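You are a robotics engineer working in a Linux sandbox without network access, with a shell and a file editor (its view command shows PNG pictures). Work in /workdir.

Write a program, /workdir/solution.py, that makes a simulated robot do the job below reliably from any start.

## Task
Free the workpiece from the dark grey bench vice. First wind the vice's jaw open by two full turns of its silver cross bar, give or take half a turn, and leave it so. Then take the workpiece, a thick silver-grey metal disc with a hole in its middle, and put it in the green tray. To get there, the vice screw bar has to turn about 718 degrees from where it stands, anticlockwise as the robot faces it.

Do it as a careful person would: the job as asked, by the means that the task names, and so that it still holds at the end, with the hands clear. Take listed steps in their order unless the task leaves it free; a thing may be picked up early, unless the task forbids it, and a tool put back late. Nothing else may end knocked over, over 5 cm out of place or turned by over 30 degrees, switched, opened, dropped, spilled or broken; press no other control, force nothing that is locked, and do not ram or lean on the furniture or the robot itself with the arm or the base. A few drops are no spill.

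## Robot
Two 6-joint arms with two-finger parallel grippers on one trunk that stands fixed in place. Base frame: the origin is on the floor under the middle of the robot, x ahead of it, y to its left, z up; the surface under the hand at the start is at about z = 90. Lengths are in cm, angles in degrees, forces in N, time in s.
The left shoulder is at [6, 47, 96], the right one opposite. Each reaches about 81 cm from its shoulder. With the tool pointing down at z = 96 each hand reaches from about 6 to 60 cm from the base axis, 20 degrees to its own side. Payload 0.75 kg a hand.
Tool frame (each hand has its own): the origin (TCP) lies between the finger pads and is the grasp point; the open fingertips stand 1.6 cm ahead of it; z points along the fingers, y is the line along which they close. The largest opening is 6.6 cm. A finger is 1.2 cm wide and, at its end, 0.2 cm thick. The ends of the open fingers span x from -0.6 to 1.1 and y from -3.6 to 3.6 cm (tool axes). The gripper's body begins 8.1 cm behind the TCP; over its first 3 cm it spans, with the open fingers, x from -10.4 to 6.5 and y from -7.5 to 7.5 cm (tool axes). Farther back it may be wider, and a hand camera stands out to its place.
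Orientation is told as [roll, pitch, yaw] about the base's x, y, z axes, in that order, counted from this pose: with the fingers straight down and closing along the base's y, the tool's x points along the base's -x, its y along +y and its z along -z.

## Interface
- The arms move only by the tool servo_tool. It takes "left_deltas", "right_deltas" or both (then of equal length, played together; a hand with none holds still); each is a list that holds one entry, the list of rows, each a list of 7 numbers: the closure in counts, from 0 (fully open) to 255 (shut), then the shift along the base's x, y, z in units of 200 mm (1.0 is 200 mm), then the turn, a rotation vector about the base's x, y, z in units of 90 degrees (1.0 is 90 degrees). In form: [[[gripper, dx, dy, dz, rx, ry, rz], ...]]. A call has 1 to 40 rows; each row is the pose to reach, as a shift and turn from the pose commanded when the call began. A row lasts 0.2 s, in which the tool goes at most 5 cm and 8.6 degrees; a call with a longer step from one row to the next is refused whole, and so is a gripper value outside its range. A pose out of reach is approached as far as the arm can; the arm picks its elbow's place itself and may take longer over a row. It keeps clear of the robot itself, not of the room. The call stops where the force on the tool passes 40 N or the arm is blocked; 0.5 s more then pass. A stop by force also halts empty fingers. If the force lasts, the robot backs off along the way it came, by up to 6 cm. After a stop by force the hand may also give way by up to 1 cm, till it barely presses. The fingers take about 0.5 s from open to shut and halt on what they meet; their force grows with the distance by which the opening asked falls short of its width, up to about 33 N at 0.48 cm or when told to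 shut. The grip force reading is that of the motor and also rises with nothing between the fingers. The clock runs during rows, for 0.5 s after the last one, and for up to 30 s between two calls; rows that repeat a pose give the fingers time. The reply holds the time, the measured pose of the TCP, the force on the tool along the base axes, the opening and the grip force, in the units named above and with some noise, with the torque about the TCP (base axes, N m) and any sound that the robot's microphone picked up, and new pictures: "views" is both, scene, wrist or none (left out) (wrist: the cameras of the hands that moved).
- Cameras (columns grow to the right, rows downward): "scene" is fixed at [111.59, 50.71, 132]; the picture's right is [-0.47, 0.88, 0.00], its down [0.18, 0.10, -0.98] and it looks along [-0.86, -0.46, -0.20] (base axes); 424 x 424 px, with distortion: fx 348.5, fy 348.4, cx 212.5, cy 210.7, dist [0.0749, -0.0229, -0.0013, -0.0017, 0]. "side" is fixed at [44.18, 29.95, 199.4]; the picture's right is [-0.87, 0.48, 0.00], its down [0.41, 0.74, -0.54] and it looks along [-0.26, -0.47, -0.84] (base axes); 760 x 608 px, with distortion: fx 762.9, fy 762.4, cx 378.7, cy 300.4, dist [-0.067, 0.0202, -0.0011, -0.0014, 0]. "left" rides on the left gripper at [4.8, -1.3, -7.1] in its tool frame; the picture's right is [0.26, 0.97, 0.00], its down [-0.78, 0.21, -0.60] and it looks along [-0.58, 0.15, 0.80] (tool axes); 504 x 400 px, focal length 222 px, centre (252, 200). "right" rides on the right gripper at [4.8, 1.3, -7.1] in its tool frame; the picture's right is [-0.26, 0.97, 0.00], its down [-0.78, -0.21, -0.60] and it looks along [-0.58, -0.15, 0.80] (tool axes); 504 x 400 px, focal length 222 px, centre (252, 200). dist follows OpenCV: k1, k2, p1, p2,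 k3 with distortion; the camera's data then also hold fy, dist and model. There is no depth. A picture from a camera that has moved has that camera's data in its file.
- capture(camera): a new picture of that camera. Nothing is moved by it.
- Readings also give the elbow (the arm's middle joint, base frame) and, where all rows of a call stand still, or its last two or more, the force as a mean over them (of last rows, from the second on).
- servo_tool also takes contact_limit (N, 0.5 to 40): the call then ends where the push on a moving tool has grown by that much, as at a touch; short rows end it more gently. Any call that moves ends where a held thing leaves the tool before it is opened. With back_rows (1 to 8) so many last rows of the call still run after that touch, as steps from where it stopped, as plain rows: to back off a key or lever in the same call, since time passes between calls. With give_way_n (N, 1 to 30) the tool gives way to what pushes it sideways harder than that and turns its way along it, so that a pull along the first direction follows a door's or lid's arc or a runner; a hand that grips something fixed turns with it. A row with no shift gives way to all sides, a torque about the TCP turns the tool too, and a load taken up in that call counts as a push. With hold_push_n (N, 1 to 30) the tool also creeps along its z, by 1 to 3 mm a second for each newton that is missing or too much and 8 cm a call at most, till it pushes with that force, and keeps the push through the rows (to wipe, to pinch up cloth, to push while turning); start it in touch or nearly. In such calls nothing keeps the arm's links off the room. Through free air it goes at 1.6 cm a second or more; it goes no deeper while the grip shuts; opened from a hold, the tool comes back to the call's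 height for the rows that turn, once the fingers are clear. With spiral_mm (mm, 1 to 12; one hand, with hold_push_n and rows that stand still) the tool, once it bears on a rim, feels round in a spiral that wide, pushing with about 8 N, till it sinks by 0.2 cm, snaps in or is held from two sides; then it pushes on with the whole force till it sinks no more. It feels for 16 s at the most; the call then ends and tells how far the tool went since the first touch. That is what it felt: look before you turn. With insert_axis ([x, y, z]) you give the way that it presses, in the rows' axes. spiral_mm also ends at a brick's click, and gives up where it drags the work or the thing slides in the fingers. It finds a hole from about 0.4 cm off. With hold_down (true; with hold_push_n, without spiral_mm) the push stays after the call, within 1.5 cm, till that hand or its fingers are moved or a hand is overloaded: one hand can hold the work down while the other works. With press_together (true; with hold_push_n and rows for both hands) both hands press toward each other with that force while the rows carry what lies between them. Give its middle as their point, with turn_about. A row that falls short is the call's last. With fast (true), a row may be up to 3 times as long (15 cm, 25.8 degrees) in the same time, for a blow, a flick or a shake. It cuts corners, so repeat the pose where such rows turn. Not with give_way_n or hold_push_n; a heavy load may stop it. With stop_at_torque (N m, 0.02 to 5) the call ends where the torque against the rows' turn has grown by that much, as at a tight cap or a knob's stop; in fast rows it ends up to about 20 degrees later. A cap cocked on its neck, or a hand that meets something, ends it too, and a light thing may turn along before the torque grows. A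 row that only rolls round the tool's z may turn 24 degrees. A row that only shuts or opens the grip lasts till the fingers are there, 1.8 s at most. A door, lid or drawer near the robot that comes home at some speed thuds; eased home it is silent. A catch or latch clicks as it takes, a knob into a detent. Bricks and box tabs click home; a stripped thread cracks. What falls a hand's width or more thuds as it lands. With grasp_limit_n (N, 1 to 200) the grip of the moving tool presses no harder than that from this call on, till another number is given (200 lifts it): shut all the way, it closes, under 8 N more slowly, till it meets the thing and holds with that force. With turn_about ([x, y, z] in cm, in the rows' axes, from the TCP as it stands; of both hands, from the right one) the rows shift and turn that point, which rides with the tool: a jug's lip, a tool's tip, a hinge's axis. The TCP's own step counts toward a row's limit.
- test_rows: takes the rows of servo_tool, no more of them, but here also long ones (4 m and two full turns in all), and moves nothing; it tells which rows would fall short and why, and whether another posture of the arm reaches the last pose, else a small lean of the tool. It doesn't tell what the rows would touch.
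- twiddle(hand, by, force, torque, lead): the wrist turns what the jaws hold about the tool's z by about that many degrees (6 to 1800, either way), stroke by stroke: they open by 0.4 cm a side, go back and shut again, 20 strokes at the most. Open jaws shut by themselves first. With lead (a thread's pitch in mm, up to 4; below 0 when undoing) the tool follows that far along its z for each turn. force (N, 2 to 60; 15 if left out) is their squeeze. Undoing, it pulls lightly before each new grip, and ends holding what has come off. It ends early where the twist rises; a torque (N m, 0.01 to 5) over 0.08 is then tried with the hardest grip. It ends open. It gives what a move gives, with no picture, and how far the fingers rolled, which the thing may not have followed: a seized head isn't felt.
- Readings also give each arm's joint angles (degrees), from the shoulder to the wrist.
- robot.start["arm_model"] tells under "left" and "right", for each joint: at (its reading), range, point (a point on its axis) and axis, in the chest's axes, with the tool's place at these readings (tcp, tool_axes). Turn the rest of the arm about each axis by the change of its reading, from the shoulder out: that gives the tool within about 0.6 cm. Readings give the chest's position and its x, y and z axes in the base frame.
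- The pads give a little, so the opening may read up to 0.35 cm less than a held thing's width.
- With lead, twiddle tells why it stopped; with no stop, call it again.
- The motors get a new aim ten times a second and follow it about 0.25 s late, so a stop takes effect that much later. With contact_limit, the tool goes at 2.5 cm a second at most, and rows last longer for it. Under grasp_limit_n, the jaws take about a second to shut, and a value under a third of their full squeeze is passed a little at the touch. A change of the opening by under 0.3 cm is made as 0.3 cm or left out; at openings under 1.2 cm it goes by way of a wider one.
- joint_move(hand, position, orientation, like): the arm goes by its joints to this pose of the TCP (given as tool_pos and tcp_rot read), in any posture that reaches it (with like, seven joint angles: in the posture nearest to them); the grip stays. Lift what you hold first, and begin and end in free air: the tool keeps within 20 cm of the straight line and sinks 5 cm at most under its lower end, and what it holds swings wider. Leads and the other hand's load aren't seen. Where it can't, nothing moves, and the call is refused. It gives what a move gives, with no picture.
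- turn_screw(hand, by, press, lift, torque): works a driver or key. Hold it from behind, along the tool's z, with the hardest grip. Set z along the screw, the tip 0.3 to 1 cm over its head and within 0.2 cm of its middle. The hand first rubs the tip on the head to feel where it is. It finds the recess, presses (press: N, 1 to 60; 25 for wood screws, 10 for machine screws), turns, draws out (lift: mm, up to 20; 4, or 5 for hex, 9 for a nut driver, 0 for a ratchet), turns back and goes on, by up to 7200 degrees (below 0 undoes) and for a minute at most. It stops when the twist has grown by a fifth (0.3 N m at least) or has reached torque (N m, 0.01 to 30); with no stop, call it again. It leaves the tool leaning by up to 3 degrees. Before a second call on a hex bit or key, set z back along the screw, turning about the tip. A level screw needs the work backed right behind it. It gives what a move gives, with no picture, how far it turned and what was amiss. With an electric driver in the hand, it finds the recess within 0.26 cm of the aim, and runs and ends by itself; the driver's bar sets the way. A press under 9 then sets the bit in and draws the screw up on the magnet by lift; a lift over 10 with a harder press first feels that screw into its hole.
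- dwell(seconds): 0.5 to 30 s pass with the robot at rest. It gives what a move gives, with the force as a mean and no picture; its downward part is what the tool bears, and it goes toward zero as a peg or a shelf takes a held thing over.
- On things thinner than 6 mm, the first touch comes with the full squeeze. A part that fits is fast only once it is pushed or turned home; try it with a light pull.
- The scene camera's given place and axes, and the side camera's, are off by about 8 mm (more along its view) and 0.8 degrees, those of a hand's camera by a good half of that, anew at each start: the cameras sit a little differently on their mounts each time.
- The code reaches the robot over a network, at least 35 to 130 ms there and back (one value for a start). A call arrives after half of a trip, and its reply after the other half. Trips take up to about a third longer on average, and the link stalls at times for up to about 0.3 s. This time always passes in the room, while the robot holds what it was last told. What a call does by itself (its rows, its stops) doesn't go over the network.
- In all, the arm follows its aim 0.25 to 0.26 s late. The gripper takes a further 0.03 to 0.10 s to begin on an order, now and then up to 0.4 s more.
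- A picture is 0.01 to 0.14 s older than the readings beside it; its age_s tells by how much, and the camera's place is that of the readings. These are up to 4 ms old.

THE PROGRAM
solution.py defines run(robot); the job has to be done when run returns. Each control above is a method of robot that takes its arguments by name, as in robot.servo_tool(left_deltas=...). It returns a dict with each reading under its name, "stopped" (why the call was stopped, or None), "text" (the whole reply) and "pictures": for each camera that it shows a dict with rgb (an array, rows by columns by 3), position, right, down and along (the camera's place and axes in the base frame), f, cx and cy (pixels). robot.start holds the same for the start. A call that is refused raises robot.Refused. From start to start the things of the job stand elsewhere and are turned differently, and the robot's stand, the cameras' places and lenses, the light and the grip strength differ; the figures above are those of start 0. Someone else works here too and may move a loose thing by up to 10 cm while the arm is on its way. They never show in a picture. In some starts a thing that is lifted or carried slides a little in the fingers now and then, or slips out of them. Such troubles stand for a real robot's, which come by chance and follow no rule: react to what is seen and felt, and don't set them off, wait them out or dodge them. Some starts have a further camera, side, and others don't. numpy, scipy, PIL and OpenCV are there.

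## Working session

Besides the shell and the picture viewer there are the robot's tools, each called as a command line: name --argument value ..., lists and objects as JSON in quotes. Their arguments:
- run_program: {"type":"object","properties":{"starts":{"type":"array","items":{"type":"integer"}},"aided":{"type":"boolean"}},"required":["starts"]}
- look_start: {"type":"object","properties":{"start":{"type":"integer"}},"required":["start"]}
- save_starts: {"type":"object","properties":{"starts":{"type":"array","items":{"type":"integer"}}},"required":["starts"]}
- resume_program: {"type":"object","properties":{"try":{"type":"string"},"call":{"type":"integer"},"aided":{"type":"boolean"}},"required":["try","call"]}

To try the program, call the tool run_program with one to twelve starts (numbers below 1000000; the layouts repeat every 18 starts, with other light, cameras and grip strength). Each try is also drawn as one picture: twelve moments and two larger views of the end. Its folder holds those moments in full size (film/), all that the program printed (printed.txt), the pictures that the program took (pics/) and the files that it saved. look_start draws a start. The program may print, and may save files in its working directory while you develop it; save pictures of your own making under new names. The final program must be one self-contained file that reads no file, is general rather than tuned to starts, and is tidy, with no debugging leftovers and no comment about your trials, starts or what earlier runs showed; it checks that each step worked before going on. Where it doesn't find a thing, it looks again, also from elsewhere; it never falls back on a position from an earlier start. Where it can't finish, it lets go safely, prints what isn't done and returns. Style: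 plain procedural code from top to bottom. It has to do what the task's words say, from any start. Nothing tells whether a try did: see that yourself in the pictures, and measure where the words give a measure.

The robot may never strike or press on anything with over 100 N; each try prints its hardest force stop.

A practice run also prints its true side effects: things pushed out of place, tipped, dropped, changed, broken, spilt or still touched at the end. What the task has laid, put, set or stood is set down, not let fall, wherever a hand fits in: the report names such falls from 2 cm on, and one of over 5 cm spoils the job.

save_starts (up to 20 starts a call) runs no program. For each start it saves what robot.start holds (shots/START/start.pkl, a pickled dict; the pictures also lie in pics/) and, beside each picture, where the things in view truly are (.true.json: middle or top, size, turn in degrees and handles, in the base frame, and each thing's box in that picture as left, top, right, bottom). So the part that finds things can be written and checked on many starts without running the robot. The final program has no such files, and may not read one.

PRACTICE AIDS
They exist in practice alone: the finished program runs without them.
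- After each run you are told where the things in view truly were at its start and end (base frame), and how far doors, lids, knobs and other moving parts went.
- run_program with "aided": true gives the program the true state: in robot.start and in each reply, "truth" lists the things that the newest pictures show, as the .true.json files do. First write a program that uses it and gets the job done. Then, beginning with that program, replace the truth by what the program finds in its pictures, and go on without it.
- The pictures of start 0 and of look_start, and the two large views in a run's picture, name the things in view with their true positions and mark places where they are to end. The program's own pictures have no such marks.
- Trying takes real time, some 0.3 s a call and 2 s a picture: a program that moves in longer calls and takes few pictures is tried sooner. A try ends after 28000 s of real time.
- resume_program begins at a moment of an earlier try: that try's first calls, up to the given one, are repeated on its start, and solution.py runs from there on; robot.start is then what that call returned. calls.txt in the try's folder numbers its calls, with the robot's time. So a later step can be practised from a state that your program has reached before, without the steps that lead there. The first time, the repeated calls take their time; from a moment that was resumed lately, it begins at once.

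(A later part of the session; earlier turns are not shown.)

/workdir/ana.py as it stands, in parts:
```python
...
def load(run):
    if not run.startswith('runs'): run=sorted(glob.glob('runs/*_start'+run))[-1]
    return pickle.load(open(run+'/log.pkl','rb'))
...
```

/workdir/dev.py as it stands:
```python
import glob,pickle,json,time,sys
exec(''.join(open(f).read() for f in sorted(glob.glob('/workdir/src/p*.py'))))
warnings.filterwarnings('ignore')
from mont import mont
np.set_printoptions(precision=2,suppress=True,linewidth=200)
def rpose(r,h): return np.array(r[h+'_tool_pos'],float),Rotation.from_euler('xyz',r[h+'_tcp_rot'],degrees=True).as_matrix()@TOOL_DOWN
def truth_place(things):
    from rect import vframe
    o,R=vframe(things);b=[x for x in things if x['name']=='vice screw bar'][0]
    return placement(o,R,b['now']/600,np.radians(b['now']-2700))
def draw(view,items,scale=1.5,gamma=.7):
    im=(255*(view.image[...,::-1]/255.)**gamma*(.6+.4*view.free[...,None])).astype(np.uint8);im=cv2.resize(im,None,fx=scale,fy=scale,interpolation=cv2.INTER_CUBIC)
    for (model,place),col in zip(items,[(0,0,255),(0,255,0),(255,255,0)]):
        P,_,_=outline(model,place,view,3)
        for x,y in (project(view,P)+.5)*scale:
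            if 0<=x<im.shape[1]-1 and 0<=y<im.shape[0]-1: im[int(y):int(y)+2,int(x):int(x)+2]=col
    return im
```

run_program --starts '[402,411,313,406,211,413,414,415,416,417,418,419]'

```text
start 402: the program ran to its end; ended at 168 s after 138 calls; force stops 0; side effects: none; picture: runs/019_start402/film.png
truly, at the start (base frame, cm): vice screw bar middle [19.1, -14.8, 95.8], turned to 2701.7 degrees (shut 0.0, open 4680.0); seal carrier middle [25.5, -22.0, 99.3], turned -135.0 degrees; green weighing tray middle [38.9, -36.1, 90.8], turned -135.0 degrees; vice jaw middle [24.6, -20.4, 97.3], slid to 4.5 (shut 0.0, open 8.0); ink pad middle [47.7, -51.2, 90.8], turned -135.0 degrees
truly, at the end (base frame, cm): vice screw bar middle [18.2, -14.0, 95.8], turned to 3420.3 degrees (shut 0.0, open 4680.0); seal carrier middle [24.7, -21.2, 99.2], turned -135.0 degrees; green weighing tray middle [38.9, -36.1, 90.8], turned -135.0 degrees; vice jaw middle [23.8, -19.6, 97.3], slid to 5.7 (shut 0.0, open 8.0); ink pad middle [47.7, -51.2, 90.8], turned -135.0 degrees; rubber stamp middle [58.0, -62.2, 93.9], turned -125.0 degrees; job card middle [61.5, -44.5, 90.0], turned -131.0 degrees
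truly, parts that move: vice screw bar turns from 0 (shut) to 4680 (open) degrees: 2701.7 at the start, 2701.7 to 3420.3 on the way, 3420.3 at the end; vice jaw slides from 0 (shut) to 80 (open) mm: 45 at the start, 45 to 57 on the way, 57 at the end
Stopped: it found no way there; nothing moved. Not done: winding the vice open by two turns and putting the disc in the tray.

start 411: the program ran to its end; ended at 245 s after 211 calls; force stops 0; side effects: none; picture: runs/019_start411/film.png
truly, at the start (base frame, cm): vice screw bar middle [29.7, -11.3, 95.8], turned to 2701.7 degrees (shut 0.0, open 4680.0); seal carrier middle [36.1, -18.5, 99.3], turned -135.0 degrees; green weighing tray middle [49.5, -32.5, 90.8], turned -135.0 degrees; vice jaw middle [35.2, -16.9, 97.3], slid to 4.5 (shut 0.0, open 8.0); ink pad middle [58.3, -47.7, 90.8], turned -135.0 degrees
truly, at the end (base frame, cm): vice screw bar middle [28.8, -10.4, 95.8], turned to 3420.4 degrees (shut 0.0, open 4680.0); seal carrier middle [49.6, -33.3, 91.0], turned -136.0 degrees; green weighing tray middle [49.6, -32.5, 90.8], turned -135.0 degrees; vice jaw middle [34.4, -16.0, 97.3], slid to 5.7 (shut 0.0, open 8.0); ink pad middle [58.3, -47.7, 90.8], turned -135.0 degrees
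truly, parts that move: vice screw bar turns from 0 (shut) to 4680 (open) degrees: 2701.7 at the start, 2701.7 to 3420.4 on the way, 3420.4 at the end; vice jaw slides from 0 (shut) to 80 (open) mm: 45 at the start, 45 to 57 on the way, 57 at the end
The bar has turned by 719 degrees, the jaw by 1.16 cm.
T-17.2,0.8:0.93 D0.75 T-16.7,0.3:0.60 T-16.8,0.5:0.50 T-17.1,0.1:0.50 T-16.9,0.9:0.70 D0.91 The disc lies in the tray.

start 313: the program ran to its end; ended at 313 s after 257 calls; force stops 0; side effects: none; picture: runs/019_start313/film.png
truly, at the start (base frame, cm): vice screw bar middle [22.6, -11.3, 95.8], turned to 2701.7 degrees (shut 0.0, open 4680.0); seal carrier middle [29.1, -18.5, 99.3], turned -135.0 degrees; green weighing tray middle [42.4, -32.5, 90.8], turned -135.0 degrees; vice jaw middle [28.2, -16.9, 97.3], slid to 4.5 (shut 0.0, open 8.0); ink pad middle [51.2, -47.7, 90.8], turned -135.0 degrees
truly, at the end (base frame, cm): vice screw bar middle [21.8, -10.4, 95.8], turned to 3420.2 degrees (shut 0.0, open 4680.0); seal carrier middle [42.9, -33.2, 91.0], turned -141.0 degrees; green weighing tray middle [42.4, -32.5, 90.8], turned -135.0 degrees; ink pad middle [51.2, -47.7, 90.8], turned -135.0 degrees; vice jaw middle [27.3, -16.0, 97.3], slid to 5.7 (shut 0.0, open 8.0); rubber stamp middle [61.5, -58.7, 93.9], turned -125.0 degrees; job card middle [65.1, -41.0, 90.0], turned -131.0 degrees
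truly, parts that move: vice screw bar turns from 0 (shut) to 4680 (open) degrees: 2701.7 at the start, 2701.7 to 3420.2 on the way, 3420.2 at the end; vice jaw slides from 0 (shut) to 80 (open) mm: 45 at the start, 45 to 57 on the way, 57 at the end
The bar has turned by 719 degrees, the jaw by 1.18 cm.
T-16.7,1.0:0.91 D0.75 STOP 216 stopped in row 1 (right hand): the held thing left the tool; the commanded pose is now the measured 
T-16.7,1.0:0.92 D- D- D0.78 STOP 252 stopped in row 1 (right hand): the held thing left the tool; the commanded pose is now the measured 
T-16.8,0.8:0.93 D- D- D0.76 T-17.1,0.8:0.42 T-17.2,0.9:0.51 T-17.2,0.9:0.48 T-16.8,0.9:0.67 D0.91 The disc lies in the tray.

start 406: the program ran to its end; ended at 246 s after 211 calls; force stops 0; side effects: none; picture: runs/019_start406/film.png
truly, at the start (base frame, cm): vice screw bar middle [29.7, -11.3, 95.8], turned to 2701.7 degrees (shut 0.0, open 4680.0); seal carrier middle [36.1, -18.5, 99.3], turned -135.0 degrees; green weighing tray middle [49.5, -32.5, 90.8], turned -135.0 degrees; vice jaw middle [35.2, -16.9, 97.3], slid to 4.5 (shut 0.0, open 8.0); ink pad middle [58.3, -47.7, 90.8], turned -135.0 degrees
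truly, at the end (base frame, cm): vice screw bar middle [28.8, -10.4, 95.8], turned to 3419.7 degrees (shut 0.0, open 4680.0); seal carrier middle [49.6, -33.4, 91.0], turned -135.0 degrees; green weighing tray middle [49.4, -32.6, 90.8], turned -135.0 degrees; vice jaw middle [34.4, -16.0, 97.3], slid to 5.7 (shut 0.0, open 8.0); ink pad middle [58.3, -47.7, 90.8], turned -135.0 degrees
truly, parts that move: vice screw bar turns from 0 (shut) to 4680 (open) degrees: 2701.7 at the start, 2701.7 to 3419.7 on the way, 3419.7 at the end; vice jaw slides from 0 (shut) to 80 (open) mm: 45 at the start, 45 to 57 on the way, 57 at the end
The bar has turned by 718 degrees, the jaw by 1.18 cm.
T-17.2,1.0:0.96 D0.76 T-16.9,0.7:0.49 T-17.0,1.0:0.49 T-17.0,0.9:0.47 T-16.9,1.0:0.67 D0.93 The disc lies in the tray.

start 211: the program ran to its end; ended at 252 s after 199 calls; force stops 0; side effects: none; picture: runs/019_start211/film.png
truly, at the start (base frame, cm): vice screw bar middle [19.1, -0.7, 95.8], turned to 2701.7 degrees (shut 0.0, open 4680.0); seal carrier middle [25.5, -7.9, 99.3], turned -135.0 degrees; green weighing tray middle [38.9, -21.9, 90.8], turned -135.0 degrees; vice jaw middle [24.6, -6.3, 97.3], slid to 4.5 (shut 0.0, open 8.0); ink pad middle [47.7, -37.1, 90.8], turned -135.0 degrees; job card middle [61.5, -30.4, 90.0], turned -131.0 degrees
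truly, at the end (base frame, cm): vice screw bar middle [18.2, 0.2, 95.8], turned to 3420.3 degrees (shut 0.0, open 4680.0); seal carrier middle [38.9, -22.9, 91.0], turned -135.0 degrees; green weighing tray middle [38.9, -21.9, 90.8], turned -135.0 degrees; ink pad middle [47.7, -37.1, 90.8], turned -135.0 degrees; rubber stamp middle [58.0, -48.1, 93.9], turned -125.0 degrees; kitchen scale tare button middle [35.3, -81.2, 97.9], slid to -0.0 (shut 0.0, open 0.2); job card middle [61.5, -30.4, 90.0], turned -131.0 degrees; kitchen scale middle [45.3, -83.4, 96.9], turned -135.0 degrees
truly, parts that move: vice screw bar turns from 0 (shut) to 4680 (open) degrees: 2701.7 at the start, 2701.7 to 3420.3 on the way, 3420.3 at the end; vice jaw slides from 0 (shut) to 80 (open) mm: 45 at the start, 45 to 57 on the way, 57 at the end; kitchen scale tare button slides from 0 (shut) to 2 (open) mm: -0 at the start, -0 to -0 on the way, -0 at the end
The bar has turned by 718 degrees, the jaw by 1.19 cm.
T-16.9,1.0:0.92 D0.75 T-16.9,1.0:0.42 T-16.8,0.7:0.46 T-16.9,1.0:0.44 T-16.8,1.0:0.67 D0.90 The disc lies in the tray.

start 413: the program ran to its end; ended at 242 s after 207 calls; force stops 0; side effects: none; picture: runs/019_start413/film.png
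truly, at the start (base frame, cm): vice screw bar middle [19.1, -14.8, 95.8], turned to 2701.7 degrees (shut 0.0, open 4680.0); seal carrier middle [25.5, -22.0, 99.3], turned -135.0 degrees; green weighing tray middle [38.9, -36.1, 90.8], turned -135.0 degrees; vice jaw middle [24.6, -20.4, 97.3], slid to 4.5 (shut 0.0, open 8.0); ink pad middle [47.7, -51.2, 90.8], turned -135.0 degrees; job card middle [61.5, -44.5, 90.0], turned -131.0 degrees; rubber stamp middle [58.0, -62.2, 93.9], turned -125.0 degrees
truly, at the end (base frame, cm): vice screw bar middle [18.2, -14.0, 95.8], turned to 3421.9 degrees (shut 0.0, open 4680.0); seal carrier middle [39.4, -36.7, 91.0], turned -135.0 degrees; green weighing tray middle [38.9, -36.0, 90.8], turned -135.0 degrees; ink pad middle [47.7, -51.2, 90.8], turned -135.0 degrees; vice jaw middle [23.8, -19.5, 97.3], slid to 5.7 (shut 0.0, open 8.0); rubber stamp middle [58.0, -62.2, 93.9], turned -125.0 degrees; job card middle [61.5, -44.5, 90.0], turned -131.0 degrees
truly, parts that move: vice screw bar turns from 0 (shut) to 4680 (open) degrees: 2701.7 at the start, 2701.7 to 3421.9 on the way, 3421.9 at the end; vice jaw slides from 0 (shut) to 80 (open) mm: 45 at the start, 45 to 57 on the way, 57 at the end
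The bar has turned by 720 degrees, the jaw by 1.20 cm.
T-17.0,1.0:0.93 D0.81 T-16.7,1.0:0.50 T-16.8,0.8:0.49 T-17.2,0.8:0.50 T-16.8,1.0:0.70 D0.90 The disc lies in the tray.

start 414: the program ran to its end; ended at 256 s after 209 calls; force stops 0; side effects: none; picture: runs/019_start414/film.png
truly, at the start (base frame, cm): vice screw bar middle [22.6, -18.4, 95.8], turned to 2701.7 degrees (shut 0.0, open 4680.0); seal carrier middle [29.1, -25.5, 99.3], turned -135.0 degrees; green weighing tray middle [42.4, -39.6, 90.8], turned -135.0 degrees; vice jaw middle [28.2, -23.9, 97.3], slid to 4.5 (shut 0.0, open 8.0); ink pad middle [51.2, -54.8, 90.8], turned -135.0 degrees
truly, at the end (base frame, cm): vice screw bar middle [21.8, -17.5, 95.8], turned to 3420.7 degrees (shut 0.0, open 4680.0); seal carrier middle [42.8, -40.2, 91.0], turned -135.0 degrees; green weighing tray middle [42.5, -39.6, 90.8], turned -135.0 degrees; vice jaw middle [27.3, -23.1, 97.3], slid to 5.7 (shut 0.0, open 8.0); ink pad middle [51.2, -54.8, 90.8], turned -135.0 degrees; job card middle [65.1, -48.1, 90.0], turned -131.0 degrees; rubber stamp middle [61.5, -65.8, 93.9], turned -125.0 degrees
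truly, parts that move: vice screw bar turns from 0 (shut) to 4680 (open) degrees: 2701.7 at the start, 2701.7 to 3420.7 on the way, 3420.7 at the end; vice jaw slides from 0 (shut) to 80 (open) mm: 45 at the start, 45 to 57 on the way, 57 at the end
The bar has turned by 719 degrees, the jaw by 1.18 cm.
T-16.9,1.0:0.93 D0.75 T-16.9,0.9:0.52 T-16.8,1.0:0.53 T-17.0,0.9:0.52 T-16.7,0.9:0.66 D0.92 The disc lies in the tray.

start 415: the program ran to its end; ended at 251 s after 201 calls; force stops 0; side effects: none; picture: runs/019_start415/film.png
truly, at the start (base frame, cm): vice screw bar middle [19.1, -7.8, 95.8], turned to 2701.7 degrees (shut 0.0, open 4680.0); seal carrier middle [25.5, -14.9, 99.3], turned -135.0 degrees; green weighing tray middle [38.9, -29.0, 90.8], turned -135.0 degrees; vice jaw middle [24.6, -13.3, 97.3], slid to 4.5 (shut 0.0, open 8.0); ink pad middle [47.7, -44.2, 90.8], turned -135.0 degrees; job card middle [61.5, -37.5, 90.0], turned -131.0 degrees; rubber stamp middle [58.0, -55.2, 93.9], turned -125.0 degrees
truly, at the end (base frame, cm): vice screw bar middle [18.2, -6.9, 95.8], turned to 3420.9 degrees (shut 0.0, open 4680.0); seal carrier middle [39.0, -29.6, 91.0], turned -136.0 degrees; green weighing tray middle [38.9, -29.0, 90.8], turned -135.0 degrees; ink pad middle [47.7, -44.2, 90.8], turned -135.0 degrees; rubber stamp middle [58.0, -55.2, 93.9], turned -125.0 degrees; vice jaw middle [23.8, -12.5, 97.3], slid to 5.7 (shut 0.0, open 8.0); job card middle [61.5, -37.5, 90.0], turned -131.0 degrees
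truly, parts that move: vice screw bar turns from 0 (shut) to 4680 (open) degrees: 2701.7 at the start, 2701.7 to 3420.9 on the way, 3420.9 at the end; vice jaw slides from 0 (shut) to 80 (open) mm: 45 at the start, 45 to 57 on the way, 57 at the end
The bar has turned by 719 degrees, the jaw by 1.22 cm.
T-16.8,1.1:0.92 D0.76 T-16.9,0.8:0.55 T-17.0,0.6:0.50 T-16.9,0.3:0.48 T-16.8,0.8:0.63 D0.94 The disc lies in the tray.

start 416: the program ran to its end; ended at 253 s after 204 calls; force stops 0; side effects: none; picture: runs/019_start416/film.png
truly, at the start (base frame, cm): vice screw bar middle [26.1, -7.8, 95.8], turned to 2701.7 degrees (shut 0.0, open 4680.0); seal carrier middle [32.6, -14.9, 99.3], turned -135.0 degrees; green weighing tray middle [46.0, -29.0, 90.8], turned -135.0 degrees; vice jaw middle [31.7, -13.3, 97.3], slid to 4.5 (shut 0.0, open 8.0); ink pad middle [54.8, -44.2, 90.8], turned -135.0 degrees
truly, at the end (base frame, cm): vice screw bar middle [25.3, -6.9, 95.8], turned to 3420.4 degrees (shut 0.0, open 4680.0); seal carrier middle [46.4, -29.7, 91.0], turned -134.0 degrees; green weighing tray middle [46.2, -28.8, 90.8], turned -135.0 degrees; ink pad middle [54.8, -44.2, 90.8], turned -135.0 degrees; vice jaw middle [30.9, -12.5, 97.3], slid to 5.7 (shut 0.0, open 8.0); rubber stamp middle [65.1, -55.2, 93.9], turned -125.0 degrees
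truly, parts that move: vice screw bar turns from 0 (shut) to 4680 (open) degrees: 2701.7 at the start, 2701.7 to 3420.4 on the way, 3420.4 at the end; vice jaw slides from 0 (shut) to 80 (open) mm: 45 at the start, 45 to 57 on the way, 57 at the end
The bar has turned by 719 degrees, the jaw by 1.17 cm.
T-16.8,1.0:0.91 D0.70 T-17.0,0.9:0.58 T-16.7,0.9:0.53 T-17.1,0.9:0.51 T-16.8,0.7:0.64 D0.89 The disc lies in the tray.

start 417: the program ran to its end; ended at 239 s after 203 calls; force stops 0; side effects: none; picture: runs/019_start417/film.png
truly, at the start (base frame, cm): vice screw bar middle [19.1, -7.8, 95.8], turned to 2701.7 degrees (shut 0.0, open 4680.0); seal carrier middle [25.5, -14.9, 99.3], turned -135.0 degrees; green weighing tray middle [38.9, -29.0, 90.8], turned -135.0 degrees; vice jaw middle [24.6, -13.3, 97.3], slid to 4.5 (shut 0.0, open 8.0); ink pad middle [47.7, -44.2, 90.8], turned -135.0 degrees
truly, at the end (base frame, cm): vice screw bar middle [18.2, -6.9, 95.8], turned to 3420.7 degrees (shut 0.0, open 4680.0); seal carrier middle [38.9, -29.7, 91.0], turned -137.0 degrees; green weighing tray middle [38.9, -29.0, 90.8], turned -135.0 degrees; ink pad middle [47.7, -44.2, 90.8], turned -135.0 degrees; rubber stamp middle [58.0, -55.2, 93.9], turned -125.0 degrees; vice jaw middle [23.8, -12.5, 97.3], slid to 5.7 (shut 0.0, open 8.0); job card middle [61.5, -37.5, 90.0], turned -131.0 degrees
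truly, parts that move: vice screw bar turns from 0 (shut) to 4680 (open) degrees: 2701.7 at the start, 2701.7 to 3420.7 on the way, 3420.7 at the end; vice jaw slides from 0 (shut) to 80 (open) mm: 45 at the start, 45 to 57 on the way, 57 at the end
The bar has turned by 719 degrees, the jaw by 1.18 cm.
T-16.7,1.0:0.92 D0.81 T-17.0,0.9:0.49 T-17.0,0.8:0.51 T-17.0,0.8:0.48 T-16.9,1.0:0.65 D0.93 The disc lies in the tray.

start 418: the program ran to its end; ended at 252 s after 205 calls; force stops 0; side effects: none; picture: runs/019_start418/film.png
truly, at the start (base frame, cm): vice screw bar middle [29.7, -11.3, 95.8], turned to 2701.7 degrees (shut 0.0, open 4680.0); seal carrier middle [36.2, -18.5, 99.3], turned -135.0 degrees; green weighing tray middle [49.5, -32.5, 90.8], turned -135.0 degrees; vice jaw middle [35.3, -16.9, 97.3], slid to 4.5 (shut 0.0, open 8.0); ink pad middle [58.3, -47.7, 90.8], turned -135.0 degrees
truly, at the end (base frame, cm): vice screw bar middle [28.8, -10.4, 95.8], turned to 3420.0 degrees (shut 0.0, open 4680.0); seal carrier middle [49.7, -33.1, 91.0], turned -150.0 degrees; green weighing tray middle [49.5, -32.5, 90.8], turned -135.0 degrees; vice jaw middle [34.4, -16.0, 97.3], slid to 5.7 (shut 0.0, open 8.0); ink pad middle [58.3, -47.7, 90.8], turned -135.0 degrees
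truly, parts that move: vice screw bar turns from 0 (shut) to 4680 (open) degrees: 2701.7 at the start, 2701.7 to 3420 on the way, 3420 at the end; vice jaw slides from 0 (shut) to 80 (open) mm: 45 at the start, 45 to 57 on the way, 57 at the end
The bar has turned by 718 degrees, the jaw by 1.18 cm.
T-17.1,1.0:0.88 D0.80 T-17.1,1.1:0.41 T-17.1,1.0:0.51 T-17.0,1.1:0.48 T-16.9,1.0:0.55 D0.90 The disc lies in the tray.

start 419: the program ran to its end; ended at 242 s after 204 calls; force stops 0; side effects: none; picture: runs/019_start419/film.png
truly, at the start (base frame, cm): vice screw bar middle [26.1, -7.8, 95.8], turned to 2701.7 degrees (shut 0.0, open 4680.0); seal carrier middle [32.6, -14.9, 99.3], turned -135.0 degrees; green weighing tray middle [46.0, -29.0, 90.8], turned -135.0 degrees; vice jaw middle [31.7, -13.3, 97.3], slid to 4.5 (shut 0.0, open 8.0); ink pad middle [54.8, -44.2, 90.8], turned -135.0 degrees
truly, at the end (base frame, cm): vice screw bar middle [25.3, -6.9, 95.8], turned to 3421.1 degrees (shut 0.0, open 4680.0); seal carrier middle [46.0, -29.7, 91.0], turned -129.0 degrees; green weighing tray middle [46.0, -29.0, 90.8], turned -135.0 degrees; ink pad middle [54.8, -44.2, 90.8], turned -135.0 degrees; vice jaw middle [30.9, -12.5, 97.3], slid to 5.7 (shut 0.0, open 8.0); rubber stamp middle [65.1, -55.2, 93.9], turned -125.0 degrees
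truly, parts that move: vice screw bar turns from 0 (shut) to 4680 (open) degrees: 2701.7 at the start, 2701.7 to 3421.1 on the way, 3421.1 at the end; vice jaw slides from 0 (shut) to 80 (open) mm: 45 at the start, 45 to 57 on the way, 57 at the end
The bar has turned by 719 degrees, the jaw by 1.17 cm.
T-16.9,1.0:0.94 D0.75 T-17.0,1.0:0.46 T-16.9,0.6:0.51 T-17.0,1.0:0.48 T-16.8,0.9:0.66 D0.89 The disc lies in the tray.
```

```bash
cd /workdir && tail -8 runs/019_start402/calls.txt; cat > t31.py <<'E'
from ana import *
for run in sorted(glob.glob('runs/0*')):
    if int(run[5:8])<14: continue
    L=load(run);o=[]
    for i,(n,kw,r) in enumerate(L):
        if n=='joint_move':
            p=[x for x in L[:i] if x[0] in('servo_tool','start','joint_move')][-1][2]
            o.append(f"{np.array(p['left_joint angles']).round().astype(int)}>{np.array(r['left_joint angles']).round().astype(int)} {r['t']-p['t']:.0f}s")
    if sys.argv[1] in run or len(o)<2: print(run[5:8],run.split('start')[1],*o)
L=load('runs/019_start402')
for n,kw,r in L[-8:]:
    if n=='servo_tool': print({k:np.array(v[0][-1]).round(2) for k,v in kw.items()},r['left_tool_pos'],r['left_tcp_rot'],r['left_joint angles'],r['right_tool_pos'],r['right_joint angles'])
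print(L[0][2]['arm_model']['left']['range'])
print([x for x in L if x[0]=='joint_move'][0][2]['text'][-500:])
E
python3 t31.py _start40
```

```text
130 159.8 s servo_tool
131 160.6 s servo_tool
132 161.3 s servo_tool
133 161.4 s capture
134 164.0 s servo_tool
135 165.6 s servo_tool
136 167.0 s servo_tool
137 168.4 s servo_tool
017 301 [ -1 -18   0  87   1 112  -1]>[103 -10   0 125  85 -56 -65] 4s
018 401 [  0 -19   0  91   0 109   0]>[ 91   3   0 111  81 -46 -67] 4s [ 90   2   0 112  84 -52 -71]>[ -3 -14   0  86  -3 108   2] 4s
018 402 [  0 -19   0  91   0 109   0]>[102  19   0  89  92 -59 -76] 4s [100  16   0  93  91 -57 -71]>[ -4 -12   0  84   2 112  -4] 4s
018 403 [  0 -19   0  91   0 109   0]>[ 96   8   0 104  84 -49 -70] 4s [ 94   9   0 104  86 -46 -73]>[  4 -16   0  90  -4 108   0] 4s
018 404 [  0 -19   0  91   0 109   0]>[ 95   6   0 108  83 -48 -67] 4s [ 98  11   0 102  80 -49 -73]>[ 12 -26   0  94  -4 107   6] 4s
018 405 [  0 -19   0  91   0 109   0]>[ 88  12   0  99  84 -47 -70] 4s [ 86   9   0 105  77 -43 -62]>[ -4 -16   0  87   3 112  -8] 4s
018 406 [  0 -19   0  91   0 109   0]>[ 84   8   0 105  77 -38 -66] 4s [ 86  10   0 103  79 -42 -69]>[  2 -20   0  91  -2 108   2] 4s
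018 407 [  0 -19   0  91   0 109   0]>[ 90  14   0  96  84 -43 -72] 4s [ 91  15   0  95  85 -47 -70]>[ -2 -16   0  87   2 112   1] 4s
018 408 [  0 -19   0  91   0 109   0]>[101  17   0  92  90 -56 -75] 4s [100  16   0  93  88 -52 -72]>[  0 -16   0  89   1 111  -3] 4s
018 409 [  0 -19   0  91   0 109   0]>[103 -10   0 126  84 -55 -65] 4s [106  -8   0 124  84 -59 -62]>[ -2 -19   0  89   4 113   0] 4s
019 402 [  0 -19   0  91   0 109   0]>[102  19   0  89  92 -59 -76] 4s
019 406 [  0 -19   0  91   0 109   0]>[ 84   8   0 105  77 -38 -66] 4s [ 86   9   0 104  78 -42 -68]>[  2 -20   0  91  -1 109   2] 4s
{'left_deltas': array([ 0.  , -0.03,  0.04,  0.01,  0.  ,  0.  ,  0.  ])} [15.74, -10.13, 96.51] [89.4, -43.4, -131.5] [96.7, 35.1, 0.0, 97.8, 64.7, -64.7, -88.0] [30.01, -47.43, 117.66] [-3.1, -16.8, 0.0, 85.0, 2.8, 114.3, -1.8]
{'left_deltas': array([ 0.  , -0.04,  0.03,  0.  , -0.  ,  0.  , -0.  ])} [15.02, -9.44, 96.6] [89.4, -43.3, -131.5] [97.7, 34.3, 0.0, 99.4, 65.2, -65.8, -87.8] [30.01, -47.43, 117.66] [-3.1, -16.8, 0.0, 85.0, 2.8, 114.3, -1.8]
{'left_deltas': array([ 0.  , -0.07,  0.09,  0.07, -0.41,  0.37,  0.  ])} [13.72, -7.77, 98.03] [-66.9, -86.6, 26.4] [100.1, 30.6, 0.0, 102.0, 69.4, -67.2, -40.5] [30.01, -47.43, 117.66] [-3.1, -16.8, 0.0, 85.0, 2.8, 114.3, -1.8]
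{'left_deltas': array([ 0.  , -0.01,  0.01,  0.6 ,  0.07,  0.08, -0.02])} [13.13, -7.7, 109.5] [-14.5, -78.9, -27.4] [100.2, 15.9, 0.0, 93.6, 90.2, -56.5, -70.9] [30.01, -47.43, 117.66] [-3.1, -16.8, 0.0, 85.0, 2.8, 114.3, -1.8]
{'left_deltas': array([0., 0., 0., 0., 0., 0., 0.])} [13.13, -7.7, 109.56] [-15.4, -78.7, -26.4] [100.1, 15.8, 0.0, 93.5, 90.5, -56.4, -71.0] [30.01, -47.43, 117.66] [-3.1, -16.8, 0.0, 85.0, 2.8, 114.3, -1.8]
{'right_deltas': array([0., 0., 0., 0., 0., 0., 0.])} [13.13, -7.71, 109.64] [-15.9, -78.8, -25.9] [100.1, 15.8, 0.0, 93.4, 90.5, -56.4, -71.0] [30.01, -47.43, 117.66] [-3.1, -16.8, 0.0, 85.0, 2.8, 114.3, -1.8]
[[-175.0, 175.0], [-104.0, 70.0], [0.0, 0.0], [2.0, 178.0], [-175.0, 175.0], [-105.0, 126.0], [-175.0, 175.0]]
: 0.0
left_joint angles: [101.9, 18.8, 0.0, 89.4, 91.6, -58.7, -75.5]
left_elbow: [2.82, 32.02, 122.51]
right_tool_pos: [29.8, -47.31, 117.69]
right_tcp_rot: [2.7, 2.0, -0.2]
right_contact_force: [-7.0, 1.6, -8.0]
right_ft_torque: [0.08, -0.32, -0.02]
right_grip_width: 6.59
right_gripper_force: 0.0
right_joint angles: [-3.0, -17.4, 0.0, 85.4, 2.8, 114.1, -1.7]
right_elbow: [2.69, -46.79, 126.41]
chest position: [-0.02, -0.03, 95.99]
chest axes: [[1.0, 0.0, 0.0], [0.0, 1.0, 0.0], [0.0, 0.0, 1.0]]
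```

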